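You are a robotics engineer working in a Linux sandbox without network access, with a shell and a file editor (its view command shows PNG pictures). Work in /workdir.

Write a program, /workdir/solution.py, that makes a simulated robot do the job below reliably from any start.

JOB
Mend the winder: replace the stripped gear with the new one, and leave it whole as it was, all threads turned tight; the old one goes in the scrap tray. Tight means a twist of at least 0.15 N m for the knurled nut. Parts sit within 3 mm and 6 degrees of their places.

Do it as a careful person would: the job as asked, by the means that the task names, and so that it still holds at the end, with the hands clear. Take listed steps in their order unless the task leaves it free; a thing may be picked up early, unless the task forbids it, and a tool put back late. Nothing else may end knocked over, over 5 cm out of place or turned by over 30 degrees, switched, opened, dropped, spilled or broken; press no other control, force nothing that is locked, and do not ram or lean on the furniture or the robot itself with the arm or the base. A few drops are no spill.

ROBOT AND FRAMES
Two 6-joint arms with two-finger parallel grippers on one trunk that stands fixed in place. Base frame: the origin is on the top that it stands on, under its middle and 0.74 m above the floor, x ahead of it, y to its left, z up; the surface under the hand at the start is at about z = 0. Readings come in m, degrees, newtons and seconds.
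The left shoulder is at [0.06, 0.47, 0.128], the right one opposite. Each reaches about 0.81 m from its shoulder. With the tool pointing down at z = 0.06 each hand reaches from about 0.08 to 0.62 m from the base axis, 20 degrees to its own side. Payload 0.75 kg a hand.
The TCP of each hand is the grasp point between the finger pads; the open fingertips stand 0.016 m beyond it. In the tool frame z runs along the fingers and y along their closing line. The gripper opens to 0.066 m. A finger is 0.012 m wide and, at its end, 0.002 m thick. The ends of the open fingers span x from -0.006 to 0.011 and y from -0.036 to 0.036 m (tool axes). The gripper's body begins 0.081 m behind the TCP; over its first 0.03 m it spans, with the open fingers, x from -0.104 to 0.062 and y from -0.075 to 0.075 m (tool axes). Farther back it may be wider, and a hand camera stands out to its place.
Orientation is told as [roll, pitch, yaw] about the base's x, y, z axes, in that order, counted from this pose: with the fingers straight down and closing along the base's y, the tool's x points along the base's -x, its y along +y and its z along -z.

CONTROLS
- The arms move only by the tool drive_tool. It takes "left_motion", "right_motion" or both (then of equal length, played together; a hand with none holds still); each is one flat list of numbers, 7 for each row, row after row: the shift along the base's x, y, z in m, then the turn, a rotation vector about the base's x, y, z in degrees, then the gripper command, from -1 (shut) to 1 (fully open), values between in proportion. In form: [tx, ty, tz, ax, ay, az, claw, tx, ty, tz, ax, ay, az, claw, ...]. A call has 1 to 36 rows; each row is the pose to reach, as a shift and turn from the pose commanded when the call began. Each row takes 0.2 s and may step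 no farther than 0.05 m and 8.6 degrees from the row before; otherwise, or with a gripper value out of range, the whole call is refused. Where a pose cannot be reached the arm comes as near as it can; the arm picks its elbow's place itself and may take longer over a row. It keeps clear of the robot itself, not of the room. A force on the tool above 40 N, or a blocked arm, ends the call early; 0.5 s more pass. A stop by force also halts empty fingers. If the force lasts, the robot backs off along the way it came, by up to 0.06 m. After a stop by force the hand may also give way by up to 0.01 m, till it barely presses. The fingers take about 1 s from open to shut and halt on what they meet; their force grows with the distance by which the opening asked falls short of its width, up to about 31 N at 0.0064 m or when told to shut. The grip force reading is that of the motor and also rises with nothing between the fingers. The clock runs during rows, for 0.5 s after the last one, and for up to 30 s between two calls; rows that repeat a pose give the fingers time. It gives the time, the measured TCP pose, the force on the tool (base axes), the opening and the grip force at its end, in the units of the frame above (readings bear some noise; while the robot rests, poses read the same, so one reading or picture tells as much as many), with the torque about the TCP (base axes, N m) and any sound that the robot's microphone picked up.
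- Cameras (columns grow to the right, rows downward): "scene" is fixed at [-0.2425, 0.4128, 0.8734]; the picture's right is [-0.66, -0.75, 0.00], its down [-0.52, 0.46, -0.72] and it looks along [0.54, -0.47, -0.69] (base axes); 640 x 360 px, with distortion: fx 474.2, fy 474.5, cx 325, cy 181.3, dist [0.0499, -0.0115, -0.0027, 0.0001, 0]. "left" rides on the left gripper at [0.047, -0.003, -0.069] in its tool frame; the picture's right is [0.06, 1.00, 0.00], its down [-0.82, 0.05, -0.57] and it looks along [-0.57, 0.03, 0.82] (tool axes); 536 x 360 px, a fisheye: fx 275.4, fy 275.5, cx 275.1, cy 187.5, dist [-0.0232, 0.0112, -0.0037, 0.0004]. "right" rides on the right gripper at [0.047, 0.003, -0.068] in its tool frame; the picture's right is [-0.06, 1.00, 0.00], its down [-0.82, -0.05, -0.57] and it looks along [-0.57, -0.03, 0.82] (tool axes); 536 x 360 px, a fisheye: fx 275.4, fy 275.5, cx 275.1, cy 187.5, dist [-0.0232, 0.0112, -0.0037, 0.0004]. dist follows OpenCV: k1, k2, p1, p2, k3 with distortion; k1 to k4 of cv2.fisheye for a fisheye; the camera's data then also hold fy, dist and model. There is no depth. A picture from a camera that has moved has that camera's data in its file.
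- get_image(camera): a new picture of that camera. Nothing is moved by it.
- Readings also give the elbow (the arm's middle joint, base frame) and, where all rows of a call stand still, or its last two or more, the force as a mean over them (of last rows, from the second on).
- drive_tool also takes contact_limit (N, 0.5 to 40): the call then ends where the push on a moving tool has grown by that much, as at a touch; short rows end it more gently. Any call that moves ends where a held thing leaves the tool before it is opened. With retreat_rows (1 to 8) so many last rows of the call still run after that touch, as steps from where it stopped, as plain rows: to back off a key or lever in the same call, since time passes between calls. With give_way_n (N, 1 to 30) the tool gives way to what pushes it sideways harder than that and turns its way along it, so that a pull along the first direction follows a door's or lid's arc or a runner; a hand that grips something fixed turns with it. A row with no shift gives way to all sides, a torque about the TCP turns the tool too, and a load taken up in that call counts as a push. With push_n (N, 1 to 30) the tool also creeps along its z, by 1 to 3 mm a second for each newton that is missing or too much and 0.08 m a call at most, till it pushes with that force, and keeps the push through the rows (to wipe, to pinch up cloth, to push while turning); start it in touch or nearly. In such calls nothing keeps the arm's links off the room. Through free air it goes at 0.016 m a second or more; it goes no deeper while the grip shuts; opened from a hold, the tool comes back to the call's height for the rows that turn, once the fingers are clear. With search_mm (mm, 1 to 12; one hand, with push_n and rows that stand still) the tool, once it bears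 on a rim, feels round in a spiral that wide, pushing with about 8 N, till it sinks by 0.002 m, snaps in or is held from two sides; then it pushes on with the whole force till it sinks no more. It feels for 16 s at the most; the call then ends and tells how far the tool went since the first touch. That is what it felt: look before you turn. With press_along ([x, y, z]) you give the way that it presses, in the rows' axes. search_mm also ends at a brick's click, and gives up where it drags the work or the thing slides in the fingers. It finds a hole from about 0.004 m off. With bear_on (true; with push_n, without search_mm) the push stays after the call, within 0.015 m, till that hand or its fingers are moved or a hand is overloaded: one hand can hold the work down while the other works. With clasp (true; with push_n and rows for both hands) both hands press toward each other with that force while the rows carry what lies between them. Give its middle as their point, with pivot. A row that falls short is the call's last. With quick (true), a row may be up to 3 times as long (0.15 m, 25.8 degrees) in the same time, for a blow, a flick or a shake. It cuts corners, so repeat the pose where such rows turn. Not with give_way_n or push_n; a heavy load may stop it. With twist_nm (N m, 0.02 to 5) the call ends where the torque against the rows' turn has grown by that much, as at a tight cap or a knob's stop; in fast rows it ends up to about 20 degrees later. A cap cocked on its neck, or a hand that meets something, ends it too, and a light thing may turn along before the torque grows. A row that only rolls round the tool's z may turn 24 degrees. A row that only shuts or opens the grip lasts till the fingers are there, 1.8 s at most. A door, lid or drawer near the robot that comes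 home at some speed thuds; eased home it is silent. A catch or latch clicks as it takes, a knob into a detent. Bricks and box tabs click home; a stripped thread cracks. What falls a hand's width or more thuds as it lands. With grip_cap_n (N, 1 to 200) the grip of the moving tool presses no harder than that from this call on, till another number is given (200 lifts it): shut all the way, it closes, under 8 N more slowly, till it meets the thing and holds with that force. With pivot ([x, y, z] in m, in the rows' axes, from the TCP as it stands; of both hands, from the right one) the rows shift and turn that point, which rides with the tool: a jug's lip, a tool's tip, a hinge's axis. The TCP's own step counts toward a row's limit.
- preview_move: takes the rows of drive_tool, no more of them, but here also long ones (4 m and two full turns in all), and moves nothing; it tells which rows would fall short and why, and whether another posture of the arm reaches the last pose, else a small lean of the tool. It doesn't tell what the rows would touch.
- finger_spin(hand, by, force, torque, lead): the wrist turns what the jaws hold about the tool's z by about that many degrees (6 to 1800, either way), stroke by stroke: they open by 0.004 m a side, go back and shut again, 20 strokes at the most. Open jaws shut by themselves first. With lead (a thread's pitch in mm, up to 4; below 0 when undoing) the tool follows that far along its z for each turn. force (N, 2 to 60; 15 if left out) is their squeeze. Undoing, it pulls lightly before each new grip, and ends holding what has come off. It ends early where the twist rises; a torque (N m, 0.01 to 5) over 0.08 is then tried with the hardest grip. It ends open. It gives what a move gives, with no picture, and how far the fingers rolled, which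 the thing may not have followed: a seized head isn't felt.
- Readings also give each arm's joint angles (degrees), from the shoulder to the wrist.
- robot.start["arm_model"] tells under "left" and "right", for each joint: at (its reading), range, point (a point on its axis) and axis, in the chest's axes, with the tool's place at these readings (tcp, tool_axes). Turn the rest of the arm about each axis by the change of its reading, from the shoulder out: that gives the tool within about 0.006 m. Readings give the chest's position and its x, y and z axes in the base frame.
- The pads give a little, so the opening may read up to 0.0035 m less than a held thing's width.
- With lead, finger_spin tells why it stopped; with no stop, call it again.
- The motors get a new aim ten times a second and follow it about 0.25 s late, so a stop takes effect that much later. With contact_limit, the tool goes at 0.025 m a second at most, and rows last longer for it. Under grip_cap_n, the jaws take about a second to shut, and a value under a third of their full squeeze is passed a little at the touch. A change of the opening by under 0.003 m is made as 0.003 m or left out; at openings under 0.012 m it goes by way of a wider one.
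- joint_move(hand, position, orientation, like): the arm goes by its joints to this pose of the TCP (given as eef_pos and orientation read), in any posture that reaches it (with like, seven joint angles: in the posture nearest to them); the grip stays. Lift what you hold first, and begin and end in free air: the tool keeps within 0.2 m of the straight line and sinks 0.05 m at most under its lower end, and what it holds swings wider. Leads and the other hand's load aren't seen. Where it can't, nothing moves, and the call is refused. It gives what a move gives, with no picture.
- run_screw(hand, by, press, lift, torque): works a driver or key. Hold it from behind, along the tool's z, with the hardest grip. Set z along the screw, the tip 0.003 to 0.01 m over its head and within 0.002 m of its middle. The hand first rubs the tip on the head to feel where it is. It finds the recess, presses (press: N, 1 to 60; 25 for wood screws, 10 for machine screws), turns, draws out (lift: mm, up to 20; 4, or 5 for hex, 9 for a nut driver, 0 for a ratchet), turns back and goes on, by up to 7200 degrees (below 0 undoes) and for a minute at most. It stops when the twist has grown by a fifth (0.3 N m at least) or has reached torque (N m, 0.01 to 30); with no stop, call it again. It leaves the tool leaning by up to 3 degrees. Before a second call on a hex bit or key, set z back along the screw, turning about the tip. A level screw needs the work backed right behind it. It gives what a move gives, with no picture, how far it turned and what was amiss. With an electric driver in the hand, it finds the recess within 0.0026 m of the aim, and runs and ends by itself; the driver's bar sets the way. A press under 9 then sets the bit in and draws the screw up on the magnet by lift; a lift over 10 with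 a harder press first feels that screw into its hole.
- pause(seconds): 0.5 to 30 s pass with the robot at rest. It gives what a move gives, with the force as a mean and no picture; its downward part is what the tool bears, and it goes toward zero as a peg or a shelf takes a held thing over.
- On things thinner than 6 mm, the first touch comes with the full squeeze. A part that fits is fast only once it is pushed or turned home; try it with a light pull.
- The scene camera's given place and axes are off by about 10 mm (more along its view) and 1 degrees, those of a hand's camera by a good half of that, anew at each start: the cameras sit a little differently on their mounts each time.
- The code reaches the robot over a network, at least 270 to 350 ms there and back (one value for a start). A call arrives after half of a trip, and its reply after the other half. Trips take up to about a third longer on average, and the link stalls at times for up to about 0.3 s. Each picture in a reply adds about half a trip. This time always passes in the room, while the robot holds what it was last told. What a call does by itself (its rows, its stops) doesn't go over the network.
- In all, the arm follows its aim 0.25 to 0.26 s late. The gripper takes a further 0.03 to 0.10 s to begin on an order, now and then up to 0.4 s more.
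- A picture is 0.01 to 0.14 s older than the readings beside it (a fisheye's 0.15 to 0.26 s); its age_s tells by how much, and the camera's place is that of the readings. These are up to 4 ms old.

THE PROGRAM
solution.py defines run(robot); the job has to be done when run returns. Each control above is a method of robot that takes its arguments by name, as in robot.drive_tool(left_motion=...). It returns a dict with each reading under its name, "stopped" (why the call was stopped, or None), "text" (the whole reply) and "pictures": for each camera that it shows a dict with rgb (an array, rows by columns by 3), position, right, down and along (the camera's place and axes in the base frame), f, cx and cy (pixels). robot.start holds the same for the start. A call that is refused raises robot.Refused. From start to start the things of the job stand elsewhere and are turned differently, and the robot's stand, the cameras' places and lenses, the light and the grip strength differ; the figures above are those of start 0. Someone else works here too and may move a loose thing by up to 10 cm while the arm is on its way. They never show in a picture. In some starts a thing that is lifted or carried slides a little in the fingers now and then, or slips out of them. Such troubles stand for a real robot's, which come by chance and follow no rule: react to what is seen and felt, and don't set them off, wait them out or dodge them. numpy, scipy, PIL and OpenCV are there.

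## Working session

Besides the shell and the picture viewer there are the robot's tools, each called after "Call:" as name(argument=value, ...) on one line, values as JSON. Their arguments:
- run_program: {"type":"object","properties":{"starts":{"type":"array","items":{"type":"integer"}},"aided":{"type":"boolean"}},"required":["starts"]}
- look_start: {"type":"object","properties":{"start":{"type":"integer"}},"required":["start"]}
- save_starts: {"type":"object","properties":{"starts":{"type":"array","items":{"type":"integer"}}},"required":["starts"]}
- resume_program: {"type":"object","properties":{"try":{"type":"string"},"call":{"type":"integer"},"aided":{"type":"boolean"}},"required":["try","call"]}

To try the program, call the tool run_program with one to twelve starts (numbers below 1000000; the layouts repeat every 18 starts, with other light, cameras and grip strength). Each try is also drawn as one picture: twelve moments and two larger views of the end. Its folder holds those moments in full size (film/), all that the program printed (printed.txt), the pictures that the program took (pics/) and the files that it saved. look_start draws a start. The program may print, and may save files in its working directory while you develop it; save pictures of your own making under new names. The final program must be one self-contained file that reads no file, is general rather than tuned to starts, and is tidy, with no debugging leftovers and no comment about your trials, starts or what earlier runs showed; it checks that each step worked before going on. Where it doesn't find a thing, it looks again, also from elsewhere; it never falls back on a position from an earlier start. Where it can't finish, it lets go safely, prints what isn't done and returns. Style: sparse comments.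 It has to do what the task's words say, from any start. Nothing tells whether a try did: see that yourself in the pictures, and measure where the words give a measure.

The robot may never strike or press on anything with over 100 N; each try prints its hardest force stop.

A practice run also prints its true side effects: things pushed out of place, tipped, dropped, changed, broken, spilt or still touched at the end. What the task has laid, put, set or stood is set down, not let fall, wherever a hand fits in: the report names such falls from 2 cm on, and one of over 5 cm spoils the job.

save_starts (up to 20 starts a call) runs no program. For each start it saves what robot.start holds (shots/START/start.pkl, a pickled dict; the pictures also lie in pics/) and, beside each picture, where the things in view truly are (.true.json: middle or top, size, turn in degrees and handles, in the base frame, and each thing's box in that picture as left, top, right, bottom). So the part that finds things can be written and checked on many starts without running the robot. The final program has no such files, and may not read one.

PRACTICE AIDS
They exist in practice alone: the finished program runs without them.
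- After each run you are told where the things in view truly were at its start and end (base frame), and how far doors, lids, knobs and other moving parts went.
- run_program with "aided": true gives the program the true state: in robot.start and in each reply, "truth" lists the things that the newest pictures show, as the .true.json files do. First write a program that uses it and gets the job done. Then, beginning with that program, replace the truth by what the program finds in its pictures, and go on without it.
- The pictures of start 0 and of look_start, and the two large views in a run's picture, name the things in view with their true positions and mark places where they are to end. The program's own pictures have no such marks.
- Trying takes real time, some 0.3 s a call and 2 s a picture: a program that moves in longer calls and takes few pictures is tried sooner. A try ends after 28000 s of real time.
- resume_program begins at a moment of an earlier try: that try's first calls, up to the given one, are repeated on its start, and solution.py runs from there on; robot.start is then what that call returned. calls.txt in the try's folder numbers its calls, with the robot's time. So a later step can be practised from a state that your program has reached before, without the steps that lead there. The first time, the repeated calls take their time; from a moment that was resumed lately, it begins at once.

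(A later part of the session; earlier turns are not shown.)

```bash
cd /workdir; cat src/a_geom.py src/b_vision.py
```

```text
"""Mend the yarn winder: strip it down, swap the middle gear, and build it up again."""
import cv2
import numpy as np
from scipy import ndimage
from scipy.spatial.transform import Rotation

MM = 0.001
DEG = np.pi / 180
UP = np.array([0.0, 0.0, 1.0])
LEVEL = np.array([1.0, 1.0, 0.0])
ORIGIN = np.zeros(3)
TOOL_DOWN = np.diag([-1.0, 1.0, -1.0])


class Trouble(Exception):
    """A step could not be finished."""


class Setback(Trouble):
    """A step went wrong in a way that a fresh attempt may mend."""


# ---------------------------------------------------------------- poses

def pose(p=(0, 0, 0), R=None):
    T = np.eye(4)
    T[:3, 3] = p
    if R is not None:
        T[:3, :3] = R
    return T


def turn(v):
    return cv2.Rodrigues(np.array(v, float))[0]


def rotvec(R):
    return Rotation.from_matrix(R[:3, :3]).as_rotvec()


def flat(x=0.0, y=0.0, z=0.0, yaw=0.0):
    return pose((x, y, z), turn(UP * yaw))


def hand_pose(p, yaw):
    return pose(p, turn(UP * yaw) @ TOOL_DOWN)


def inv(T):
    return pose(-T[:3, :3].T @ T[:3, 3], T[:3, :3].T)


def apply(T, P):
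    return np.asarray(P, float) @ T[:3, :3].T + T[:3, 3]


def shifted(T, d):
    return pose(T[:3, 3] + d, T[:3, :3])


def nudged(T, x):
    """Shift by x[:3] and turn by x[3:] about the pose's own origin, in the outer axes."""
    return pose(T[:3, 3] + x[:3], turn(x[3:6]) @ T[:3, :3])


def gap_between(A, B):
    return np.r_[A[:3, 3] - B[:3, 3], rotvec(A[:3, :3] @ B[:3, :3].T)]


def is_near(A, B, distance, angle):
    d = gap_between(A, B)
    return norm(d[:3]) < distance and norm(d[3:]) < angle


def wrap(a, period=2 * np.pi):
    return (a + period / 2) % period - period / 2


def yaw_of(T):
    return np.arctan2(T[1, 0] - T[0, 1], T[0, 0] + T[1, 1])


def hand_yaw(T):
    return yaw_of(T[:3, :3] @ TOOL_DOWN)


def tilt_of(T):
    return np.arccos(np.clip(T[2, 2], -1, 1))


def pitched(angle):
    return pose(R=turn([0, angle, 0]))


def raised(T, height):
    return shifted(T, UP * height)


def lattice(lo, hi, step):
    """A grid of points on the level z = 0."""
    x, y = np.meshgrid(*(np.arange(a, b + step / 2, step) for a, b in zip(lo, hi)), indexing="ij")
    return np.dstack([x, y, 0 * x])


def unit(v):
    return v / np.maximum(np.linalg.norm(v, axis=-1, keepdims=True), 1e-12)


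def norm(v):
    return float(np.linalg.norm(v))


# ---------------------------------------------------------------- solids

class Box:
    def __init__(self, colour, lo, hi, edges=True):
        self.colour, self.edges = colour, edges
        self.lo, self.hi = np.array(lo) * MM, np.array(hi) * MM

    def hit(self, eye, rays):
        step = 1 / np.where(np.abs(rays) < 1e-12, 1e-12, rays)
        a, b = (self.lo - eye) * step, (self.hi - eye) * step
        enter = np.minimum(a, b)
        t = enter.max(1)
        return np.where((t < np.maximum(a, b).min(1)) & (t > 0), t, np.inf), enter.argmax(1) == 2

    def bounds(self):
        return (self.lo + self.hi) / 2, norm(self.hi - self.lo) / 2

    def point(self, c):
        return self.lo + c * (self.hi - self.lo)

    def cloud(self):
        counts = 2 + ((self.hi - self.lo) / (15 * MM)).astype(int)
        return self.point(np.indices(counts).reshape(3, -1).T / (counts - 1))

    def outline(self, eye, spacing):
        spots, ways = [], []
        for k in range(3):
            n = max(1, int((self.hi[k] - self.lo[k]) / spacing))
            for a, b in ((0, 0), (0, 1), (1, 0), (1, 1)):
                c = np.zeros((n, 3))
                c[:, k], c[:, k - 1], c[:, k - 2] = (np.arange(n) + 0.5) / n, a, b
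                spots.append(c)
                ways.append(np.tile(np.eye(3)[k], (n, 1)))
        return np.vstack(spots), np.vstack(ways)


class Round:
    """An upright cylinder or cut cone."""

    def __init__(self, colour, x, y, z0, z1, r0, r1=None, edges=True):
        self.colour, self.edges = colour, edges
        self.at = np.array([x, y]) * MM
        self.z0, self.z1, self.r0, self.r1 = z0 * MM, z1 * MM, r0 * MM, (r0 if r1 is None else r1) * MM
        self.slope = (self.r1 - self.r0) / (self.z1 - self.z0)

    def hit(self, eye, rays):
        o, dz = eye[:2] - self.at, np.where(np.abs(rays[:, 2]) < 1e-12, 1e-12, rays[:, 2])
        r = self.r0 + self.slope * (eye[2] - self.z0)
        a = rays[:, 0] ** 2 + rays[:, 1] ** 2 - (self.slope * dz) ** 2
        a = np.where(np.abs(a) < 1e-12, 1e-12, a)
        b = rays[:, :2] @ o - r * self.slope * dz
        disc = b * b - a * (o @ o - r * r)
        t = (-b - np.sqrt(np.maximum(disc, 0))) / a
        z = eye[2] + t * dz
        side = np.where((disc > 0) & (t > 0) & (z > self.z0) & (z < self.z1), t, np.inf)
        level, radius = (self.z1, self.r1) if eye[2] > self.z0 else (self.z0, self.r0)
        t = (level - eye[2]) / dz
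        cap = np.where((t > 0) & (((o + t[:, None] * rays[:, :2]) ** 2).sum(1) < radius ** 2), t, np.inf)
        return np.minimum(side, cap), cap < side

    def bounds(self):
        return np.r_[self.at, (self.z0 + self.z1) / 2], np.hypot(max(self.r0, self.r1), (self.z1 - self.z0) / 2)

    def point(self, c):
        r = self.r0 + (self.r1 - self.r0) * c[:, 2:]
        return np.hstack([self.at + r * c[:, :2], self.z0 + (self.z1 - self.z0) * c[:, 2:]])

    def cloud(self):
        a, z = np.mgrid[0:2 * np.pi:17j, 0:1:4j].reshape(2, -1)
        return self.point(np.c_[np.cos(a), np.sin(a), z])

    def outline(self, eye, spacing):
        spots, ways = [], []
        for level, radius in ((0, self.r0), (1, self.r1)):
            n = max(10, int(9 * radius / spacing))
            a = np.arange(n) * 2 * np.pi / n
            spots.append(np.c_[np.cos(a), np.sin(a), np.full(n, level)])
            ways.append(np.c_[-np.sin(a), np.cos(a), np.zeros(n)])
        o = eye[:2] - self.at
        k = (self.r0 + self.slope * (eye[2] - self.z0)) / max(norm(o), 1e-9)
        n = int(1.4 * (self.z1 - self.z0) / spacing)
        if abs(k) < 1 and n:
            for a in np.arctan2(o[1], o[0]) + np.array([-1, 1]) * np.arccos(k):
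                spots.append(np.c_[np.full(n, np.cos(a)), np.full(n, np.sin(a)), (np.arange(n) + 0.5) / n])
                ways.append(np.tile(unit(np.array([self.slope * np.cos(a), self.slope * np.sin(a), 1])), (n, 1)))
        return np.vstack(spots), np.vstack(ways)



class Bore(Round):
    """A hole's mouth: it is shaded like a wall."""

    def __init__(self, colour, x, y, z, radius):
        super().__init__(colour, x, y, z, z + 0.05, radius)

    def hit(self, eye, rays):
        return super().hit(eye, rays)[0], np.zeros(len(rays), bool)

# ---------------------------------------------------------------- pictures

TABLE, CREAM, WHITE, STEEL, GREY, SLATE, GREEN, BLUE, GOLD, ORANGE, WOOD, RED = range(12)
# Mean and spread of log(R/G), log(B/G) and log brightness, counted from the table top's.
PAINT = np.array([
    [0.00, 0.00, -0.10, 0.030, 0.035, 0.40],
    [0.05, -0.08, -0.10, 0.035, 0.040, 0.45],
    [0.00, 0.02, 0.05, 0.030, 0.040, 0.35],
    [0.00, 0.03, -0.30, 0.040, 0.050, 0.50],
    [0.01, 0.04, -1.00, 0.050, 0.060, 0.45],
    [-0.19, 0.11, -0.50, 0.070, 0.060, 0.40],
    [-0.60, 0.00, -0.70, 0.180, 0.090, 0.40],
    [-0.33, 0.45, -0.50, 0.120, 0.130, 0.40],
    [0.22, -0.68, -0.40, 0.120, 0.160, 0.50],
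    [0.35, -0.73, -0.70, 0.080, 0.150, 0.45],
    [0.22, -0.35, -0.35, 0.060, 0.080, 0.35],
    [0.85, -0.05, -0.80, 0.220, 0.100, 0.40]], np.float32)
ACROSS = np.array([[0, 1], [-1, 0]])


def tone(rgb):
    level = np.log(np.maximum(rgb, 0) + 8)
    return np.stack([level[..., 0] - level[..., 1], level[..., 2] - level[..., 1], level.mean(-1)], -1)


def sample(image, uv):
    uv = uv.astype(np.float32)
    return cv2.remap(image, uv[..., 0], uv[..., 1], cv2.INTER_CUBIC, borderMode=cv2.BORDER_REPLICATE)


class View:
    """A picture from a hand's fisheye camera."""

    def __init__(self, picture, white=None):
        self.rgb = picture["rgb"].astype(np.float32)
        self.f = np.array([picture["f"], picture["fy"]])
        self.centre = np.array([picture["cx"], picture["cy"]])
        self.lens = np.array(picture["dist"], float)
        u, _, vt = np.linalg.svd(np.array([picture["right"], picture["down"], picture["along"]]).T)
        self.told = pose(picture["position"], u @ vt)
        self.height, self.width = self.rgb.shape[:2]
        y, x = np.mgrid[:self.height, :self.width]
        self.free = (np.hypot(x - self.centre[0], y - self.centre[1]) < 1.04 * self.f[0]).astype(np.uint8)
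        self.raw = tone(cv2.GaussianBlur(self.rgb, (0, 0), 1.0))
        self.white = white

    def table_tone(self, cam):
        """The commonest light tone where the table should be in sight."""
        tones, seen = self.tones_at(cam, lattice((0.08, -0.45), (0.48, 0.45), 0.005))
        tones = tones[seen]
        tones = tones[tones[:, 2] > np.percentile(tones[:, 2], 80) - 0.35]
        white = np.median(tones, 0)
        for _ in range(4):
            off = np.linalg.norm(tones[:, :2] - white[:2], axis=1)
            white = np.median(tones[off <= max(0.035, np.percentile(off, 20))], 0)
        return white

    def misfit(self, colour, tones):
        return (((tones - self.white - PAINT[colour, ..., :3]) / PAINT[colour, ..., 3:]) ** 2).sum(-1)

    def project(self, P):
        r = np.maximum(np.hypot(P[:, 0], P[:, 1]), 1e-9)
        a = np.arctan2(r, P[:, 2])
        return self.centre + self.f * P[:, :2] * (a * self.bend(np.minimum(a, 1.5)) / r)[:, None]

    def bend(self, a):
        k, a2 = self.lens, a * a
        return 1 + a2 * (k[0] + a2 * (k[1] + a2 * (k[2] + a2 * k[3])))

    def rays(self, uv):
        m = (uv - self.centre) / self.f
        a = r = np.maximum(np.linalg.norm(m, axis=1), 1e-9)
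        for _ in range(3):
            a = r / self.bend(np.minimum(a, 1.5))
        return np.c_[m * (np.sin(a) / r)[:, None], np.cos(a)]

    def sees(self, uv):
        x, y = np.round(uv).astype(int).T
        inside = (x > 2) & (x < self.width - 3) & (y > 2) & (y < self.height - 3)
        return inside & (self.free[y.clip(0, self.height - 1), x.clip(0, self.width - 1)] > 0)

    def tones_at(self, cam, points, image=None):
        """The tones at a grid of points, and whether each is in the picture."""
        uv, shape = self.project(apply(inv(cam), points.reshape(-1, 3))), points.shape[:2]
        return sample(self.raw if image is None else image, uv.reshape(*shape, 2)), self.sees(uv).reshape(shape)

    def normals(self, P, ways):
        uv = self.project(P)
        return uv, unit(self.project(P + 1e-4 * ways) - uv) @ ACROSS

    def profiles(self, uv, normals, reach):
        """Along each normal: the places tried, the colours before and after, and the slope between."""
        s = np.arange(-reach - 3, reach + 3.1, 0.5)
        at = uv[:, None] + s[:, None] * normals[:, None]
        rgb = sum(sample(self.rgb, at + k * (normals @ ACROSS)[:, None]) for k in (-1.2, 0, 1.2)) / 3
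        cut = [rgb[:, k:k + len(s) - 12] for k in range(13)]
        before, after = sum(cut[:4]) / 4, sum(cut[9:]) / 4
        slope = ((cut[7] + cut[8] - cut[4] - cut[5]) * unit(after - before)).sum(-1) / 3
        return s[6:-6], before, after, slope


def best_step(s, slope, score):
    """The best scoring peak of each slope, to a fraction of a pixel."""
    peak = np.zeros(slope.shape, bool)
    peak[:, 1:-1] = (slope[:, 1:-1] >= slope[:, :-2]) & (slope[:, 1:-1] > slope[:, 2:])
    score = score * peak
    i, k = np.arange(len(slope)), score.argmax(1).clip(1, len(s) - 2)
    a, b, c = slope[i, k - 1], slope[i, k], slope[i, k + 1]
    return s[k] + (0.25 * (a - c) / np.minimum(a - 2 * b + c, -1e-6)).clip(-0.5, 0.5), score[i, k]


def cast(cam, rays, scene):
    """What each ray meets first: its distance, its colour and whether it faces up."""
    rays = rays @ cam[:3, :3].T
    depth = np.where(rays[:, 2] < -1e-6, -(cam[2, 3] + 2 * MM) / np.minimum(rays[:, 2], -1e-6), 9.0)
    colour, top = np.full(len(rays), TABLE), np.ones(len(rays), bool)
    for T, solids in scene:
        eye, ways = apply(inv(T), cam[:3, 3]), rays @ T[:3, :3]
        for solid in solids:
            middle, radius = solid.bounds()
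            along = ways @ (middle - eye)
            k = np.flatnonzero(along ** 2 > (middle - eye) @ (middle - eye) - radius ** 2)
            t, cap = solid.hit(eye, ways[k])
            near = t < depth[k]
            k = k[near]
            depth[k], colour[k], top[k] = t[near], solid.colour, cap[near]
    return depth, colour, top


class Edges:
    """Points on the edges of a scene that a camera should see, and where the picture has them."""

    def __init__(self, view, cam, scene, wanted, reach):
        rows = [np.zeros((0, 14))]
        for i in wanted:
            M = inv(cam) @ scene[i][0]
            eye = inv(M)[:3, 3]
            for j, solid in enumerate(scene[i][1]):
                if solid.edges:
                    spots, ways = solid.outline(eye, 3 * MM)
                    P = solid.point(spots)
                    rows.append(np.c_[np.tile([i, j], (len(P), 1)), spots, P, apply(M, P), ways @ M[:3, :3].T])
        rows = np.vstack(rows)
        uv, n = view.normals(rows[:, 8:11], rows[:, 11:])
        keep = view.sees(uv + 3 * n) & view.sees(uv - 3 * n)
        rows, uv, n = rows[keep], uv[keep], n[keep]
        wide = max(3.5, 0.7 * reach)
        probes = uv[:, None] + np.array([-wide, -0.6, 0, 0.6, wide])[:, None] * n[:, None]
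        depth, colour, top = (a.reshape(-1, 5) for a in cast(cam, view.rays(probes.reshape(-1, 2)), scene))
        even = (top[:, 0] == top[:, 1]) & (top[:, 3] == top[:, 4])
        vivid = colour[:, [1, 3]].max(1) > STEEL
        keep = ((depth[:, 2] > np.linalg.norm(rows[:, 8:11], axis=1) - 0.7 * MM)
                & (colour[:, 0] == colour[:, 1]) & (colour[:, 3] == colour[:, 4])
                & np.where(colour[:, 1] != colour[:, 3], vivid | even, even & (top[:, 1] != top[:, 3])))
        self.rows, self.uv, self.normal = rows[keep], uv[keep], n[keep]
        self.owner, self.point = self.rows[:, 0].astype(int), self.rows[:, 5:8]
        self.aim, self.found = self.uv, np.zeros(len(self.uv), bool)
        if keep.any():
            self.seek(view, colour[keep][:, [1, 3]], top[keep][:, [1, 3]].astype(float), reach)

    def seek(self, view, colour, top, reach):
        s, before, after, slope = view.profiles(self.uv, self.normal, reach)
        before, after = tone(before), tone(after)
        a, b = PAINT[colour[:, 0]], PAINT[colour[:, 1]]
        change = b[:, :3] - a[:, :3]
        change[:, 2] += 0.4 * (top[:, 1] - top[:, 0])
        weight = change / (a[:, 3:] ** 2 + b[:, 3:] ** 2)
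        weight /= (weight * change).sum(1, keepdims=True)
        step = ((after - before) * weight[:, None]).sum(-1)
        miss = view.misfit(colour[:, :1], before) + view.misfit(colour[:, 1:], after)
        score = np.minimum(step, 1.2) * np.exp(-miss / 40 - 0.3 * (s / reach) ** 2) * (slope > 3) * slope / (abs(slope) + 6)
        shift, score = best_step(s, slope, score)
        self.aim, self.found = self.uv + shift[:, None] * self.normal, score > 0.15

    def offsets(self, view, cam, poses):
        M = (inv(cam) @ np.array(poses))[self.owner]
        P = (M[:, :3, :3] @ self.point[:, :, None])[:, :, 0] + M[:, :3, 3]
        return ((view.project(P) - self.aim) * self.normal).sum(1)


def robust_step(residual, x, information, scale, use, noise=1.0):
    """One Gauss-Newton step with outliers weighted down and a prior around zero."""
    r0 = residual(x)[use]
    J = np.array([(residual(x + 1e-5 * e)[use] - r0) / 1e-5 for e in np.eye(len(x))]).T
    step = np.zeros(len(x))
    for _ in range(6):
        w = 1 / (1 + ((r0 + J @ step) / scale) ** 2) / noise ** 2
        H = (J.T * w) @ J + information
        step = -np.linalg.solve(H, (J.T * w) @ r0 + information @ x)
    return x + step, H


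def tooth_phase(view, cam, T, teeth, scene, play=0.0):
    """For a gear whose face lies around T: the pose with a gap on its x axis, and how clear the teeth are."""
    a = np.arange(8 * teeth) * 2 * np.pi / (8 * teeth)
    ring, pitch = np.c_[np.cos(a), np.sin(a), 0 * a], teeth * MM
    near = apply(inv(cam) @ T, ring * pitch)
    clear = cast(cam, unit(near), scene)[0] > np.linalg.norm(near, axis=1) - 6 * MM
    shifts = lattice((-play, -play), (play, play), 0.2 * MM).reshape(-1, 3)
    rim, seen = view.tones_at(cam, apply(T, shifts[:, None] + ring * (pitch - 0.3 * MM)))
    face, _ = view.tones_at(cam, apply(T, shifts[:, None] + ring * (pitch - 4 * MM)))
    gaps, use = np.minimum(np.linalg.norm(rim - face, axis=-1), 0.35), clear & seen.all(0)
    wave = ((gaps - ndimage.uniform_filter1d(gaps, 8, mode="wrap")) * use) @ np.exp(1j * teeth * a)
    k = np.abs(wave).argmax()
    return T @ flat(*shifts[k], np.angle(wave[k]) / teeth), abs(wave[k]) / max(use.sum(), len(a) / 3)


class Search:
    """A patch of the table as a picture shows it, in which a thing is sought by its colours and shape."""

    def __init__(self, view, cam, others, thing, centre, span):
        self.cam, self.others, self.thing = cam, others, thing
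        cloud = np.vstack([apply(T, solid.cloud()) for T, solids in thing for solid in solids])
        self.middle = (cloud.min(0) + cloud.max(0)) / 2
        radius = np.linalg.norm(cloud - self.middle, axis=1).max()
        self.cell = max(radius / 24, 1.2 * norm(cam[:3, 3] - centre) / view.f[0])
        self.half, self.play = int(1.7 * radius / self.cell) + 3, int(0.4 * radius / self.cell) + 1
        self.border = self.half + self.play
        span += self.border * self.cell
        self.grid = lattice((-span, -span), (span, span), self.cell) + centre * LEVEL + UP * min(self.middle[2], 0.03)
        self.rays = unit(apply(inv(cam), self.grid))
        tones, self.seen = view.tones_at(cam, self.grid)
        behind = np.full(self.seen.shape, TABLE)
        behind[self.seen] = cast(cam, self.rays[self.seen], others)[1]
        rival = np.minimum(view.misfit(behind, tones), 12)
        self.odds = {c: (((rival - view.misfit(c, tones)) / 6).clip(-1, 1) * self.seen).astype(np.float32)
                     for c in {solid.colour for _, solids in thing for solid in solids}}
        self.alike = np.maximum(np.max(list(self.odds.values()), 0), 0)

    def window(self, image, at, half):
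        return image[at[0] - half:at[0] + half + 1, at[1] - half:at[1] + half + 1] if half else image

    def scores(self, at, rest, yaw, half):
        """Draw the thing lying one way at a cell; gives its pose, its area, and how it fits when shifted about."""
        eye, ray = self.cam[:3, 3], self.rays[tuple(at)]
        way, T = self.cam[:3, :3] @ ray, flat(yaw=yaw) @ rest
        ground = max(0, eye[2] + way[2] * cast(self.cam, ray[None], self.others)[0][0])
        middle = apply(T, self.middle)
        T = shifted(T, eye + way * (middle[2] + ground * (ground < 0.052) - eye[2]) / way[2] - middle)
        rays = self.window(self.rays, at, self.half)
        colour = cast(self.cam, rays.reshape(-1, 3), [(T @ M, s) for M, s in self.thing])[1].reshape(rays.shape[:2])
        inside = colour != TABLE
        halo = ndimage.binary_dilation(inside, iterations=max(2, self.half // 8)) & ~inside
        pairs = [(odds if half else odds.clip(-0.1, 1), colour == c) for c, odds in self.odds.items()]
        pairs.append((-self.alike, halo if half else 0.5 * halo))
        return T, inside, sum(cv2.matchTemplate(self.window(odds, at, half), mask.astype(np.float32), cv2.TM_CCORR)
                              for odds, mask in pairs if mask.any())

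    def match(self, at, rest, yaw):
        """The score, cell, yaw, pose and share of fitting area at the best place near a cell."""
        at = at.clip(self.border, len(self.grid) - self.border - 1)
        T, inside, score = self.scores(at, rest, yaw, self.border)
        step = np.array(np.unravel_index(score.argmax(), score.shape)) - self.play
        area = max((inside & self.window(self.seen, at + step, self.half)).sum(), 0.6 * inside.sum(), 1)
        return score.max(), at + step, yaw, shifted(T, np.r_[step * self.cell, 0]), score.max() / area

    def best(self, rests):
        """rests: the ways it may lie, each with the turn after which it looks the same. Gives a pose and its fit."""
        found = []
        for rest, period in rests:
            yaws, middle = np.arange(0, period or 0.1, 15 * DEG), np.array(self.seen.shape) // 2
            maps = np.array([self.scores(middle, rest, yaw, 0)[2] for yaw in yaws])
            top = maps.max(0)
            peaks = np.argwhere((top == ndimage.maximum_filter(top, self.half)) & (top > 0))
            for i, j in sorted(peaks, key=lambda at: -top[tuple(at)])[:4]:
                trial = (0, np.array([i, j]) + self.half, yaws[maps[:, i, j].argmax()])
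                for turns in ((0, -15, 15, 90, 180, 270), (0, -10, -5, 5, 10), (0, -2.5, 2.5)):
                    trial = max((self.match(trial[1], rest, trial[2] + d * DEG) for d in turns[:6 if period else 1]),
                                key=lambda t: t[0])
                found.append(trial)
        return max(found, key=lambda t: t[0] * np.clip(t[4], 0, 1))[3:] if found else (None, 0)


# ---------------------------------------------------------------- fingers

def finger_corners(gap, side):
    """One finger's outline from its far root over the tip to its near shoulder, in the tool frame."""
    corners = np.array([[-12.9, 0, -41.6], [-3.1, 0, 16], [6.9, 0, 16], [6.9, 1.5, 16], [16.4, 11.5, -21.6]]) * MM
    return (corners + [0, gap / 2, 0]) * [1, side, 1]


def finger_edges(gap):
    points, ways = [], []
    for side in (1, -1):
        c = finger_corners(gap, side)
        for a, b, t in ((0, 1, np.linspace(0.2, 0.96, 25)), (1, 2, np.linspace(0.2, 0.8, 10)),
                        (3, 4, np.linspace(0.06, 0.7, 20))):
            points.append(c[a] + t[:, None] * (c[b] - c[a]))
            ways.append(np.tile(-side * unit(c[b] - c[a]), (len(t), 1)))
    return np.vstack(points), np.vstack(ways)


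def hide_fingers(view, mount, gap):
    hidden = np.zeros_like(view.free)
    for side in (1, -1):
        c = finger_corners(gap, side)
        shoulder, out = c[3] + 0.7 * (c[4] - c[3]), np.array([0, 0.15 * side, 0])
        root = c[0] + 0.5 * (c[0] - c[1])
        ring = np.array([root, c[1], c[2], c[3], shoulder, shoulder + out, root + out, root])
        P = np.vstack([np.linspace(a, b, 12) for a, b in zip(ring, ring[1:])])
        cv2.fillPoly(hidden, [np.round(view.project(apply(inv(mount), P))).astype(np.int32)], 1)
    view.free[cv2.dilate(hidden, np.ones((5, 5), np.uint8)) > 0] = 0


def find_mount(view, told, gap):
    """The camera's true place on the hand, from the fingers in its picture; None if they are unclear."""
    points, ways = finger_edges(gap)

    def outline(x):
        M = inv(nudged(told, x))
        return view.normals(apply(M, points), ways @ M[:3, :3].T)

    def contrast(x):
        uv, n = outline(x)
        inside, outside = sample(view.raw[..., 2], np.array([uv - 4 * n, uv + 4 * n]))
        return (outside - inside).clip(-1, 1).sum()

    grid = np.mgrid[-12:12.1:1.5, -12:12.1:1.5, -12:12.1:6].reshape(3, -1).T * MM
    x = max((np.r_[told[:3, :3] @ g, 0, 0, 0] for g in grid), key=contrast)
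    information = np.diag(1 / np.array([4 * MM] * 3 + [0.6 * DEG] * 3) ** 2)
    for reach in (12, 8, 5, 3, 2, 2):
        uv, n = outline(x)
        s, before, after, slope = view.profiles(uv, n, reach)
        shift, score = best_step(s, slope, slope * (after.sum(-1) > before.sum(-1)) / (before.mean(-1) + 10))
        aim, use = uv + shift[:, None] * n, (score > 0.2) & view.sees(uv)
        x, _ = robust_step(lambda y: ((outline(y)[0] - aim) * n).sum(1), x, information, 0.2 * reach, use, 0.5)
    good = use & (np.abs(((outline(x)[0] - aim) * n).sum(1)) < 0.8)
    tips = np.r_[25:35, 80:90]
    return nudged(told, x) if good.mean() > 0.75 and good[tips].mean() > 0.7 else None
```

```bash
cd /workdir; cat src/c_model.py src/d_arm.py
```

```text
# ---------------------------------------------------------------- the parts, in mm; the winder's x runs from crank to cone

def slack(xy, z, tilt, yaw):
    return np.array([xy * MM, xy * MM, z * MM, tilt * DEG, tilt * DEG, yaw * DEG])


FIXED = slack(0, 0, 0, 0)
TEETH, GEAR_FACE = 22, 8 * MM
NEIGHBOURS = ((-55 * MM, 36), (41 * MM, 16))
PAD = np.array([0, 0, 8 * MM])


class Part:
    """
    home: its place on the winder. period: the turn after which it looks the same, 0 if it is round.
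    grip: x, height and yaw of the finger pads on it. width: what the closed fingers then read.
    mouths: its heights on the way home at which a shaft, pin, stud or tooth has to enter.
    """

    def __init__(self, name, solids, home=(0, 0, 0), period=0, grip=(0, 0, 0), width=0, mouths=(), rest=np.eye(4)):
        self.name, self.solids, self.period, self.rest = name, solids, period * DEG, rest
        self.home, self.width, self.mouths = pose(np.array(home) * MM), width * MM, np.array(mouths) * MM
        self.grip = flat(grip[0] * MM, 0, grip[1] * MM, grip[2] * DEG)
        self.cloud = np.vstack([solid.cloud() for solid in solids])
        self.last = None
        self.place(None, None, FIXED)

    def place(self, parent, T, loose):
        """parent carries the part (None is the table); loose is how far T may be off, in the parent's axes."""
        self.parent, self.T, self.slack = parent, T, loose


def tray(colour, x0, x1, y, foot, floor, top, wall):
    walls = [((x0, -y), (x1, wall - y)), ((x0, y - wall), (x1, y)), ((x0, -y), (x0 + wall, y)), ((x1 - wall, -y), (x1, y))]
    return [Box(colour, (x0, -y, foot), (x1, y, floor), edges=False)] + [Box(colour, (*a, foot), (*b, top)) for a, b in walls]


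def make_parts():
    body = [Box(SLATE, (-134.4, -59.6, 3.5), (134.4, 59.6, 17.2)), *tray(CREAM, -120, 90, 51.5, 17.2, 18, 44, 3),
            Round(GREY, -55, 0, 18, 26, 36, edges=False), Round(GREY, -55, 0, 20, 43.5, 11.8), Round(GREY, -55, 0, 20, 78.5, 6.7),
            Round(GREY, 41, 0, 18, 26, 16, edges=False), Round(GREY, 41, 0, 20, 43, 9.5), Round(GREY, 41, 0, 20, 70, 5.8),
            Round(STEEL, 3, 0, 10, 41, 3), Round(STEEL, 115, 30, 17, 98, 1.5, edges=False),
            Box(STEEL, (113, 20, 98), (117, 40, 117), edges=False)]
    for x, y in ((77, -33), (-106, 33)):
        body += [Round(CREAM, x, y, 10, 43.9, 7), Round(STEEL, x, y, 40, 61, 3)]
    cover = [Box(CREAM, (-105, -51.5, 0), (105, 51.5, 4.9)), Box(CREAM, (4.5, -29.6, 3), (15.3, 29.6, 21))]
    crank = [Round(RED, 0, 0, 0, 22, 11.8), Box(RED, (-49, -6.9, 14), (0, 6.9, 20)), Round(WOOD, -49.2, 0, 20.5, 51, 8.7)]
    cone = [Round(GREEN, 0, 0, 0, 15, 12, edges=False), Round(GREEN, 0, 0, 15, 18, 29.9), Round(GREEN, 0, 0, 18, 94, 19.8, 14.5)]

    def nut(name, x, y):
        return Part(name, [Round(GOLD, 0, 0, 0, 13.8, 13.1)], (x, y, 49), 0, (0, 11, 0), 24.4, [61])

    def gear(name, colour):
        solids = [Round(colour, 0, 0, 0, 8, 22, edges=False), Round(colour, 0, 0, 8, 25, 9), Bore(colour, 0, 0, 25, 4.5)]
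        return Part(name, solids, (3, 0, 18), 0, (0, 19, 0), 16.6, [70, 41, 26])

    parts = [
        Part("winder", body, period=360),
        Part("cone", cone, (41, 0, 56), 0, (0, 61, 0), 33.6, [70]),
        Part("crank", crank, (-55, 0, 64), 360, (0, 11, 180), 22.7, [78.5],
             flat(-12 * MM) @ pitched(-19 * DEG) @ flat(12 * MM)),
        nut("cone nut", 77, -33),
        nut("crank nut", -106, 33),
        Part("cover", cover, (-15, 0, 44), 360, (9.9, 16, 90), 11.2, [78.5, 70, 61]),
        gear("old gear", ORANGE),
        gear("new gear", WHITE),
        Part("scrap tray", tray(RED, -65, 65, 55, 0, 4, 35, 4), period=180),
        Part("spares tray", tray(BLUE, -60, 60, 60, 0, 4, 14, 4), period=90)]
    return parts


# ---------------------------------------------------------------- arms

JOINTS = [0, 1, 3, 4, 5, 6]
OPEN = 0.066


def read_pose(reply, side):
    R = Rotation.from_euler("xyz", reply[side + "_orientation"], degrees=True).as_matrix()
    return pose(reply[side + "_eef_pos"], R @ TOOL_DOWN)


class Arm:
    """One arm. Its joints read q and truly stand at q + bias; they are told aim, which is q + sag + lead."""

    def __init__(self, robot, side):
        self.robot, self.side = robot, side
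        start = robot.start
        model, chest = start["arm_model"][side], np.array(start["chest position"])
        self.signs = np.r_[np.ones(5), np.sign(np.dot(model["axis"][6], model["tool_axes"][2]))]
        self.zero = np.array(model["at"])[JOINTS] * DEG * self.signs
        self.points = np.array(model["point"])[JOINTS] + chest
        self.axes = unit(np.array(model["axis"])[JOINTS]) * self.signs[:, None]
        u, _, vt = np.linalg.svd(np.array(model["tool_axes"]).T)
        self.tool = pose(model["tcp"] + chest, u @ vt)
        self.shoulder = self.points[1]
        self.length = norm(self.points[2] - self.points[1]) + norm(self.points[4] - self.points[2])
        self.wrist = norm(self.tool[:3, 3] - self.points[4])
        self.bias, self.sag = np.zeros(6), np.array([0, -0.5, -0.5, 0, -0.1, 0]) * DEG
        self.take(start)
        read = read_pose(start, side)
        self.reckon(hand_pose(ORIGIN, np.round(hand_yaw(read) / (5 * DEG)) * 5 * DEG))
        self.mount = inv(read) @ View(start["pictures"][side]).told
        self.seen_at, self.opening, self.white = self.q, self.gap, None
        self.rest = hand_pose((0.3, 0.95 * self.shoulder[1], 0.28), 0)

    def chain(self, q):
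        T, points, axes = np.eye(4), [], []
        for p, a, angle in zip(self.points, self.axes, q - self.zero):
            points.append(apply(T, p))
            axes.append(T[:3, :3] @ a)
            R = turn(a * angle)
            T = T @ pose(p - R @ p, R)
        return T @ self.tool, np.array(points), np.array(axes)

    def forward(self, q):
        return self.chain(q)[0]

    def jacobian(self, q):
        T, points, axes = self.chain(q)
        return T, np.vstack([np.cross(axes, T[:3, 3] - points).T, axes.T])

    def solve(self, goal, q):
        for _ in range(25):
            T, J = self.jacobian(q)
            step = np.linalg.solve(J.T @ J + 2e-5 * np.eye(6), J.T @ gap_between(goal, T))
            q = q + step * min(1, 0.3 / max(norm(step), 1e-9))
            if norm(step) < 1e-4:
                break
        return q

    def take(self, reply):
        """Note a reply's readings; the pose is read more finely than the joints, so it refines them."""
        side, self.reply = self.side, reply
        q = np.array(reply[side + "_joint angles"])[JOINTS] * DEG * self.signs
        T, J = self.jacobian(q)
        w = 1 / np.array([0.1 * MM] * 3 + [0.06 * DEG] * 3) ** 2
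        error = gap_between(read_pose(reply, side), T)
        self.q = q + np.linalg.solve((J.T * w) @ J + np.eye(6) / (0.08 * DEG) ** 2, (J.T * w) @ error)
        self.gap = reply[side + "_finger_gap"]
        self.borne = reply.get(side + "_mean force", reply[side + "_wrist_force"])[2]

    def reckon(self, turned):
        """Where the command lies after a call that moved it by itself: it keeps its turn and is slack."""
        self.command = pose(self.forward(self.q + self.sag)[:3, 3], turned[:3, :3])
        self.aim = self.solve(self.command, self.q + self.sag)

    @property
    def hand(self):
        return self.forward(self.q + self.bias)

    @property
    def lead(self):
        return self.aim - self.q - self.sag

    def wrist_at(self, T):
        return T[:3, 3] - self.wrist * T[:3, 2]

    def spare_reach(self, T):
        return self.length - norm(self.wrist_at(T) - self.shoulder)

    def within_reach(self, T, margin):
        out = self.wrist_at(T) - self.shoulder
        most = np.sqrt((self.length - margin) ** 2 - out[2] ** 2)
        return shifted(T, out * LEVEL * min(0, most / norm(out[:2]) - 1))

    def leaning(self, T, most, margin=7 * MM):
        """The pose, with the fingers pointing outward as far as it takes to reach it."""
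        pad, bearing = apply(T, PAD), self.bearing(T[:3, 3])
        for lean in np.arange(0, most + 1e-6, 0.25 * DEG):
            hinge = flat(*pad, bearing)
            leant = hinge @ pitched(-lean) @ inv(hinge) @ T
            if self.spare_reach(leant) > margin:
                break
        return leant

    def bearing(self, p):
        return np.arctan2(p[1] - self.shoulder[1], p[0] - self.shoulder[0])

    def roll_at(self, T):
        return wrap(self.bearing(T[:3, 3]) - hand_yaw(T))

    def friction(self, q):
        """How far each joint trails its command while it moves; the shoulder's share grows with its load."""
        out = norm((self.chain(q)[1][4] - self.shoulder)[:2])
        return np.array([0.17, 0.05 + 1.5 * out, 0.45, 0.13, 0.14, 0.28]) * DEG

    def drive(self, rows, **options):
        """rows: shifts and turns from the present command, each with an opening. False if a twist ended it."""
        motion = [round(float(v), 5) for d, gap in rows for v in (*d[:3], *d[3:] / DEG, 2 * gap / OPEN - 1)]
        self.take(self.robot.drive_tool(**{self.side + "_motion": motion}, **options))
        self.opening, self.command = rows[-1][1], nudged(self.command, rows[-1][0])
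        why = self.reply["stopped"]
        if why:
            self.reckon(self.forward(self.q + self.sag))
            if "twist_nm" not in options:
                raise Setback(why)
        return not why

    def send(self, aims, opening=None):
        """Drive through joint commands, a row for each or more where one would be too long."""
        opening, poses = min(OPEN, self.opening if opening is None else opening), [self.command]
        for aim in aims:
            last = poses[-1]
            d = gap_between(self.forward(aim), last)
            n = int(np.ceil(max(norm(d[:3]) / 0.048, norm(d[3:]) / (8.4 * DEG), 1e-6)))
            poses += [nudged(last, d * k / n) for k in range(1, n + 1)]
        self.aim = aims[-1]
        while len(poses) > 1:
            steps = [gap_between(T, self.command) for T in poses[1:37]]
            n = next((k for k, d in enumerate(steps) if norm(d[3:]) > 170 * DEG), len(steps))
            self.drive([(d, opening) for d in steps[:n]])
            poses = poses[n:]

    def run(self, path, free=True, opening=None):
        """Take the joints through a path of readings, with their commands set ahead by the friction."""
        start = q = self.q
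        lead, aims = self.lead.clip(-self.friction(q), self.friction(q)), []
        for goal in path:
            going = np.abs(goal - q) > 0.03 * DEG
            lead = np.where(going, np.sign(goal - q) * self.friction(goal), lead)
            q = np.where(going, goal, q)
            aims.append(q + lead + self.sag)
        self.send(aims, opening)
        if free:
            slipped = np.abs(np.vstack([path, self.q]) - start).max(0) > 0.4 * DEG
            band = 2.5 * self.friction(q)
            self.sag = self.aim - self.q - np.where(slipped, lead, self.lead.clip(-band, band))

    def move(self, *goals, pace=0.03, **options):
        """Along straight lines through the goals."""
        path, T, q = [], self.hand, self.q + self.bias
        for goal in goals:
            d = gap_between(goal, T)
            n = int(np.ceil(max(norm(d[:3]) / pace, norm(d[3:]) / (7.5 * DEG), 1e-6)))
            for k in range(1, n + 1):
                q = self.solve(self.within_reach(nudged(T, d * k / n), 0.001), q)
                path.append(q - self.bias)
            T = goal
        self.run(path + path[-1:] * 2, **options)

    def between(self, start, goal, pace):
        """Even steps from pose to pose, turning the way that keeps the wrist's roll in its range."""
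        yaws = hand_yaw(start), hand_yaw(goal)
        sweep = wrap(self.bearing(goal[:3, 3]) - self.bearing(start[:3, 3])) - self.roll_at(goal) + self.roll_at(start)
        tilts = [rotvec(T @ inv(hand_pose(ORIGIN, yaw))) for T, yaw in zip((start, goal), yaws)]
        shift, tip = goal[:3, 3] - start[:3, 3], tilts[1] - tilts[0]
        n = int(np.ceil(max(norm(shift) / pace, norm(tip + UP * sweep) / (7.2 * DEG), 1e-6)))
        return [nudged(hand_pose(start[:3, 3] + t * shift, yaws[0] + t * sweep), np.r_[ORIGIN, tilts[0] + t * tip])
                for t in np.linspace(0, 1, n + 1)]

    def cloud(self, opening):
        """Points on the underside of the fingers, the camera and the gripper's body, in the tool frame."""
        y = opening / MM / 2
        points = [(x, side * out, z) for x in (-8, 8) for side in (-1, 1)
                  for out, z in ((y, 16), (y + 12, -22), (y + 40, -45))]
        points += [(x, y, -55) for x in (30, 65) for y in (-18, 18)]
        points += [(x, y, -81) for x in range(-100, 61, 32) for y in (-60, -20, 20, 60)]
        return np.array(points) * MM

    def by_wrist(self, goal, point, level=0.0):
        """The goal, tipped a little about a point of the hand so that the stiff big joints need not turn back."""
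        pivot, wrist = apply(goal, point), self.wrist_at(self.hand)
        stem = self.wrist_at(goal) - pivot
        if norm((wrist - pivot - stem) * LEVEL) > 3.5 * MM:
            return goal
        new = (wrist - pivot) * LEVEL
        new[2] = np.sqrt(stem @ stem - new @ new)
        R = turn(np.cross(unit(stem), unit(new)))
        rise = wrist[2] - pivot[2] - new[2]
        return pose(pivot + R @ (goal[:3, 3] - pivot) + UP * rise * (abs(rise) < level), R @ goal[:3, :3])

    def glide(self, goal, point=ORIGIN, pace=0.008, **options):
        return self.move(self.by_wrist(goal, point), pace=pace, **options)

    def settle(self, goal, point=ORIGIN, close=0.7 * MM, level=2 * MM, tries=3):
        """Edge up to a nearby pose. A joint sticks on a very short step, so it takes a run-up for one."""
        for left in range(tries, -1, -1):
            miss, twist = apply(goal, point) - apply(self.hand, point), gap_between(goal, self.hand)[3:]
            if norm(miss[:2]) < close and abs(miss[2]) < level and norm(twist * [1, 1, 2]) < 1.3 * DEG:
                return True
            if left:
                step = self.solve(self.by_wrist(goal, point, level), self.q + self.bias) - self.q - self.bias
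                step[np.abs(step) < np.array([0.05, 0.05, 0.05, 0.06, 0.06, 0.15]) * DEG] = 0
                back = np.where(np.abs(step) < 0.45 * DEG, -0.45 * DEG * np.sign(step), 0)
                self.run([self.q + back] * (2 if back.any() else 0) + [self.q + step] * 3)
        return False

    def jaws(self, opening):
        self.send([self.aim], opening)

    def relax(self):
        self.send([self.q + self.sag] * 2)

    def roll(self, *steps, pace=23 * DEG, **options):
        """Steps about and along the wrist's own axis: each a reading for its roll, an opening and a depth."""
        axis, rows, last = self.command[:3, 2], [], self.aim[5]
        for angle, opening, depth in steps:
            n = max(1, int(np.ceil(abs(angle - last) / pace)))
            rows += [(np.r_[axis * depth, axis * (a - self.aim[5])], opening) for a in np.linspace(last, angle, n + 1)[1:]]
            last = angle
        done = self.drive(rows, **options)
        if done:
            self.aim = self.solve(self.command, np.r_[self.aim[:5], last])
        return done

    def spin(self, **options):
        self.take(self.robot.finger_spin(hand=self.side, **options))
        self.reckon(self.command @ flat(yaw=hand_yaw(self.command) - hand_yaw(self.forward(self.q + self.sag))))
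        self.opening = self.gap
        return self.reply["text"]
```

```bash
cd /workdir; cat src/e_world.py
```

```text
# ---------------------------------------------------------------- what is where

TIP = pose((0, 0, 0.014))
NEAR, WIDE = (8, 5, 3, 2.5), (14, 10, 7, 5, 3, 2.5)


class Table:
    """Which cells of the table top the cameras have seen bare."""

    cell = 5 * MM
    grid = lattice((-0.1, -0.7), (0.7, 0.7), cell)

    def __init__(self):
        self.bare, self.taken = np.zeros((2, *self.grid.shape[:2]), bool)

    def note(self, view, cam, scene):
        light = view.raw[..., 2]
        plain = (view.misfit(TABLE, view.raw) < 12) & (np.abs(light - cv2.medianBlur(light, 5)) < 0.04)
        plain &= cv2.morphologyEx(light, cv2.MORPH_GRADIENT, np.ones((3, 3))) < 0.13
        plain, seen = view.tones_at(cam, self.grid, cv2.blur(plain.astype(np.float32), (3, 3)))
        ways = apply(inv(cam), self.grid)
        seen = ndimage.binary_erosion(seen, iterations=2) & (np.linalg.norm(ways, axis=2) < 1.6 * cam[2, 3])
        seen &= cast(cam, unit(ways.reshape(-1, 3)), scene)[1].reshape(seen.shape) == TABLE
        self.bare |= seen & (plain > 0.5)
        self.taken |= seen & (plain < 0.5)

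    def cells(self, points):
        index = np.round((points[..., :2] - self.grid[0, 0, :2]) / self.cell).astype(int)
        return tuple(np.moveaxis(index.clip(0, np.array(self.bare.shape) - 1), -1, 0))

    def heights(self, clouds, margin):
        """The height of whatever stands within the margin of each cell; what was not seen bare counts as low clutter."""
        top = np.where(self.bare & ~self.taken, -1.0, 0.04)
        for cloud in clouds:
            np.maximum.at(top, self.cells(cloud), cloud[:, 2])
        return ndimage.maximum_filter(top, 2 * round(margin / self.cell) + 1)


class World:
    """Keeps the arms' joint errors and the parts' poses in step with the hand cameras' pictures."""

    def __init__(self, robot):
        self.robot, self.table = robot, Table()
        self.arms = self.left, self.right = Arm(robot, "left"), Arm(robot, "right")
        self.parts = make_parts()
        (self.winder, self.cone, self.crank, self.cone_nut, self.crank_nut, self.cover,
         self.old, self.new, self.scrap, self.spares) = self.parts
        self.nuts = self.cone_nut, self.crank_nut
        for part in self.parts[1:7]:
            part.place(self.winder, part.home, slack(0, 0.5, 0, 2) if part is self.crank else FIXED)
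        # Covariance of each arm's joint and camera errors, and of the winder's x, y and yaw.
        one = np.r_[np.array([1.5, 1.5, 1.5, 2.5, 3, 2.5]) * DEG, 0.7 * MM, 0.7 * MM, 0.5 * DEG, 0.5 * DEG]
        self.doubt = np.diag(np.r_[one, one, 0, 0, 0] ** 2)

    def where(self, thing):
        if thing is None:
            return np.eye(4)
        return thing.hand if isinstance(thing, Arm) else self.where(thing.parent) @ thing.T

    def hand_over(self, part, parent, loose):
        part.place(parent, inv(self.where(parent)) @ self.where(part), loose * [1, 1, 1, 1, 1, bool(part.period)])

    def known(self, *without):
        return [part for part in self.parts if part.T is not None and part not in without and part.parent not in without
                and (part.parent is not self.winder or self.winder.T is not None)]

    def scene(self, *without):
        return [(self.where(part), part.solids) for part in self.known(*without)]

    def clouds(self, *without):
        return [apply(self.where(part), part.cloud) for part in self.known(*without)]

    def held(self, arm):
        return next((part for part in self.parts if part.parent is arm), None)

    def jolt(self, shift=2 * MM, twist=1 * DEG):
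        """The winder stands loose and may have moved by about this much."""
        self.doubt[20:, 20:] += np.diag([shift, shift, twist]) ** 2

    def picture(self, arm):
        view = View(self.robot.get_image(camera=arm.side)["pictures"][arm.side], arm.white)
        if arm.white is None:
            mount = find_mount(view, arm.mount, arm.gap)
            if mount is None:
                raise Setback(f"the {arm.side} camera does not show its fingers clearly")
            arm.mount = mount
        hide_fingers(view, arm.mount, arm.gap)
        if arm.white is None:
            view.white = arm.white = view.table_tone(arm.hand @ arm.mount)
        return view

    def fit(self, arm, view, wanted, reaches):
        """Fit arm, winder and loose parts to a picture. Gives each part's share of edges found, and a way to keep the fit."""
        known, own = self.known(), slice(0, 6) if arm is self.left else slice(10, 16)
        loose = [part for part in wanted if part.slack.any()]
        prior = np.diag(np.concatenate([np.zeros(23)] + [part.slack[part.slack > 0] for part in loose]) ** 2)
        prior[:23, :23] = self.doubt
        prior[own, own] += np.eye(6) * (0.08 * DEG + min(0.012 * np.abs(arm.q - arm.seen_at)[:3].sum(), 0.5 * DEG)) ** 2
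        prior[20:23, 20:23] += np.diag([0.2 * MM, 0.2 * MM, 0.1 * DEG]) ** 2
        information = np.linalg.inv(prior)
        arms_before, before = [(a.bias, a.mount) for a in self.arms], {part: part.T for part in known}

        def put(x):
            for a, (bias, mount), y in zip(self.arms, arms_before, (x[:10], x[10:20])):
                a.bias = bias + y[:6]
                a.mount = nudged(TIP, np.r_[y[6:8], 0, y[8:10], 0]) @ inv(TIP) @ mount
            self.winder.T, k = nudged(before[self.winder], np.r_[x[20:22], 0, 0, 0, x[22]]), 23
            for part in loose:
                d, free = np.zeros(6), part.slack > 0
                d[free], k = x[k:k + free.sum()], k + free.sum()
                part.T = nudged(before[part], d)
            return arm.hand @ arm.mount, [self.where(part) for part in known]

        def keep():
            put(x)
            if shares.get(self.winder, 0):
                self.doubt, arm.seen_at = np.linalg.inv(H)[:23, :23], arm.q

        x = np.zeros(len(prior))
        for reach in reaches:
            edges = Edges(view, put(x)[0], self.scene(), [known.index(part) for part in wanted], reach)
            x, H = robust_step(lambda y: edges.offsets(view, *put(y)), x, information, 0.25 * reach, edges.found)
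        good = edges.found & (np.abs(edges.offsets(view, *put(x))) < 1.2)
        put(0 * x)
        shares = {}
        for part in wanted:
            mine = np.isin(edges.owner, [i for i, p in enumerate(known) if part in (p, p.parent)])
            if mine.sum() >= 10:
                shares[part] = good[mine].mean()
        self.sight = view, edges, shares
        return shares, keep

    def look(self, arm, view, *parts, reaches=None):
        """Bring the scene in line with a picture; gives the parts that it shows where they were expected."""
        reaches = reaches or (WIDE if np.abs(arm.q - arm.seen_at).max() > 15 * DEG else NEAR)
        wanted = [part for part in self.known() if part in (self.winder, *parts) or part.parent in (self.winder, arm)]
        while wanted:
            shares, keep = self.fit(arm, view, wanted, reaches)
            astray = [part for part, share in shares.items() if share < 0.5]
            if not astray:
                keep()
                return {part for part in shares} | {gear for gear in {self.old, self.new} & set(parts)
                                                    if self.find_teeth(arm, view, gear)}
            wanted = [part for part in wanted if part not in astray and part.parent not in astray]
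        return set()

    def find_teeth(self, arm, view, gear):
        face = pose(UP * GEAR_FACE)
        T, clear = tooth_phase(view, arm.hand @ arm.mount, self.where(gear) @ face, TEETH, self.scene(), 2 * MM)
        if clear > 0.025:
            gear.T = inv(self.where(gear.parent)) @ T @ inv(face)
        return clear > 0.025

    def search(self, arm, view, part, span):
        """Seek a part anywhere within the span of its last place, or of the camera if it has none."""
        cam, before, doubt = arm.hand @ arm.mount, (part.parent, part.T, part.slack), self.doubt.copy()
        centre = cam[:3, 3] if part.T is None else self.where(part)[:3, 3]
        thing = [(np.eye(4), part.solids)] + [(p.T, p.solids) for p in self.parts if p.parent is part]
        T, fit = Search(view, cam, self.scene(part), thing, centre, span).best([(part.rest, part.period)])
        if fit < 0.12:
            return False
        if part is self.winder:
            part.T = T
            self.jolt(0.05, 10 * DEG)
        else:
            part.place(None, T, slack(6, 0.5, 0.5, 6 * bool(part.period)))
        if part not in self.look(arm, view, part, reaches=WIDE) and (fit < 0.5 or part is self.winder):
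            part.place(*before)
            self.doubt = doubt
            return False
        return True
```

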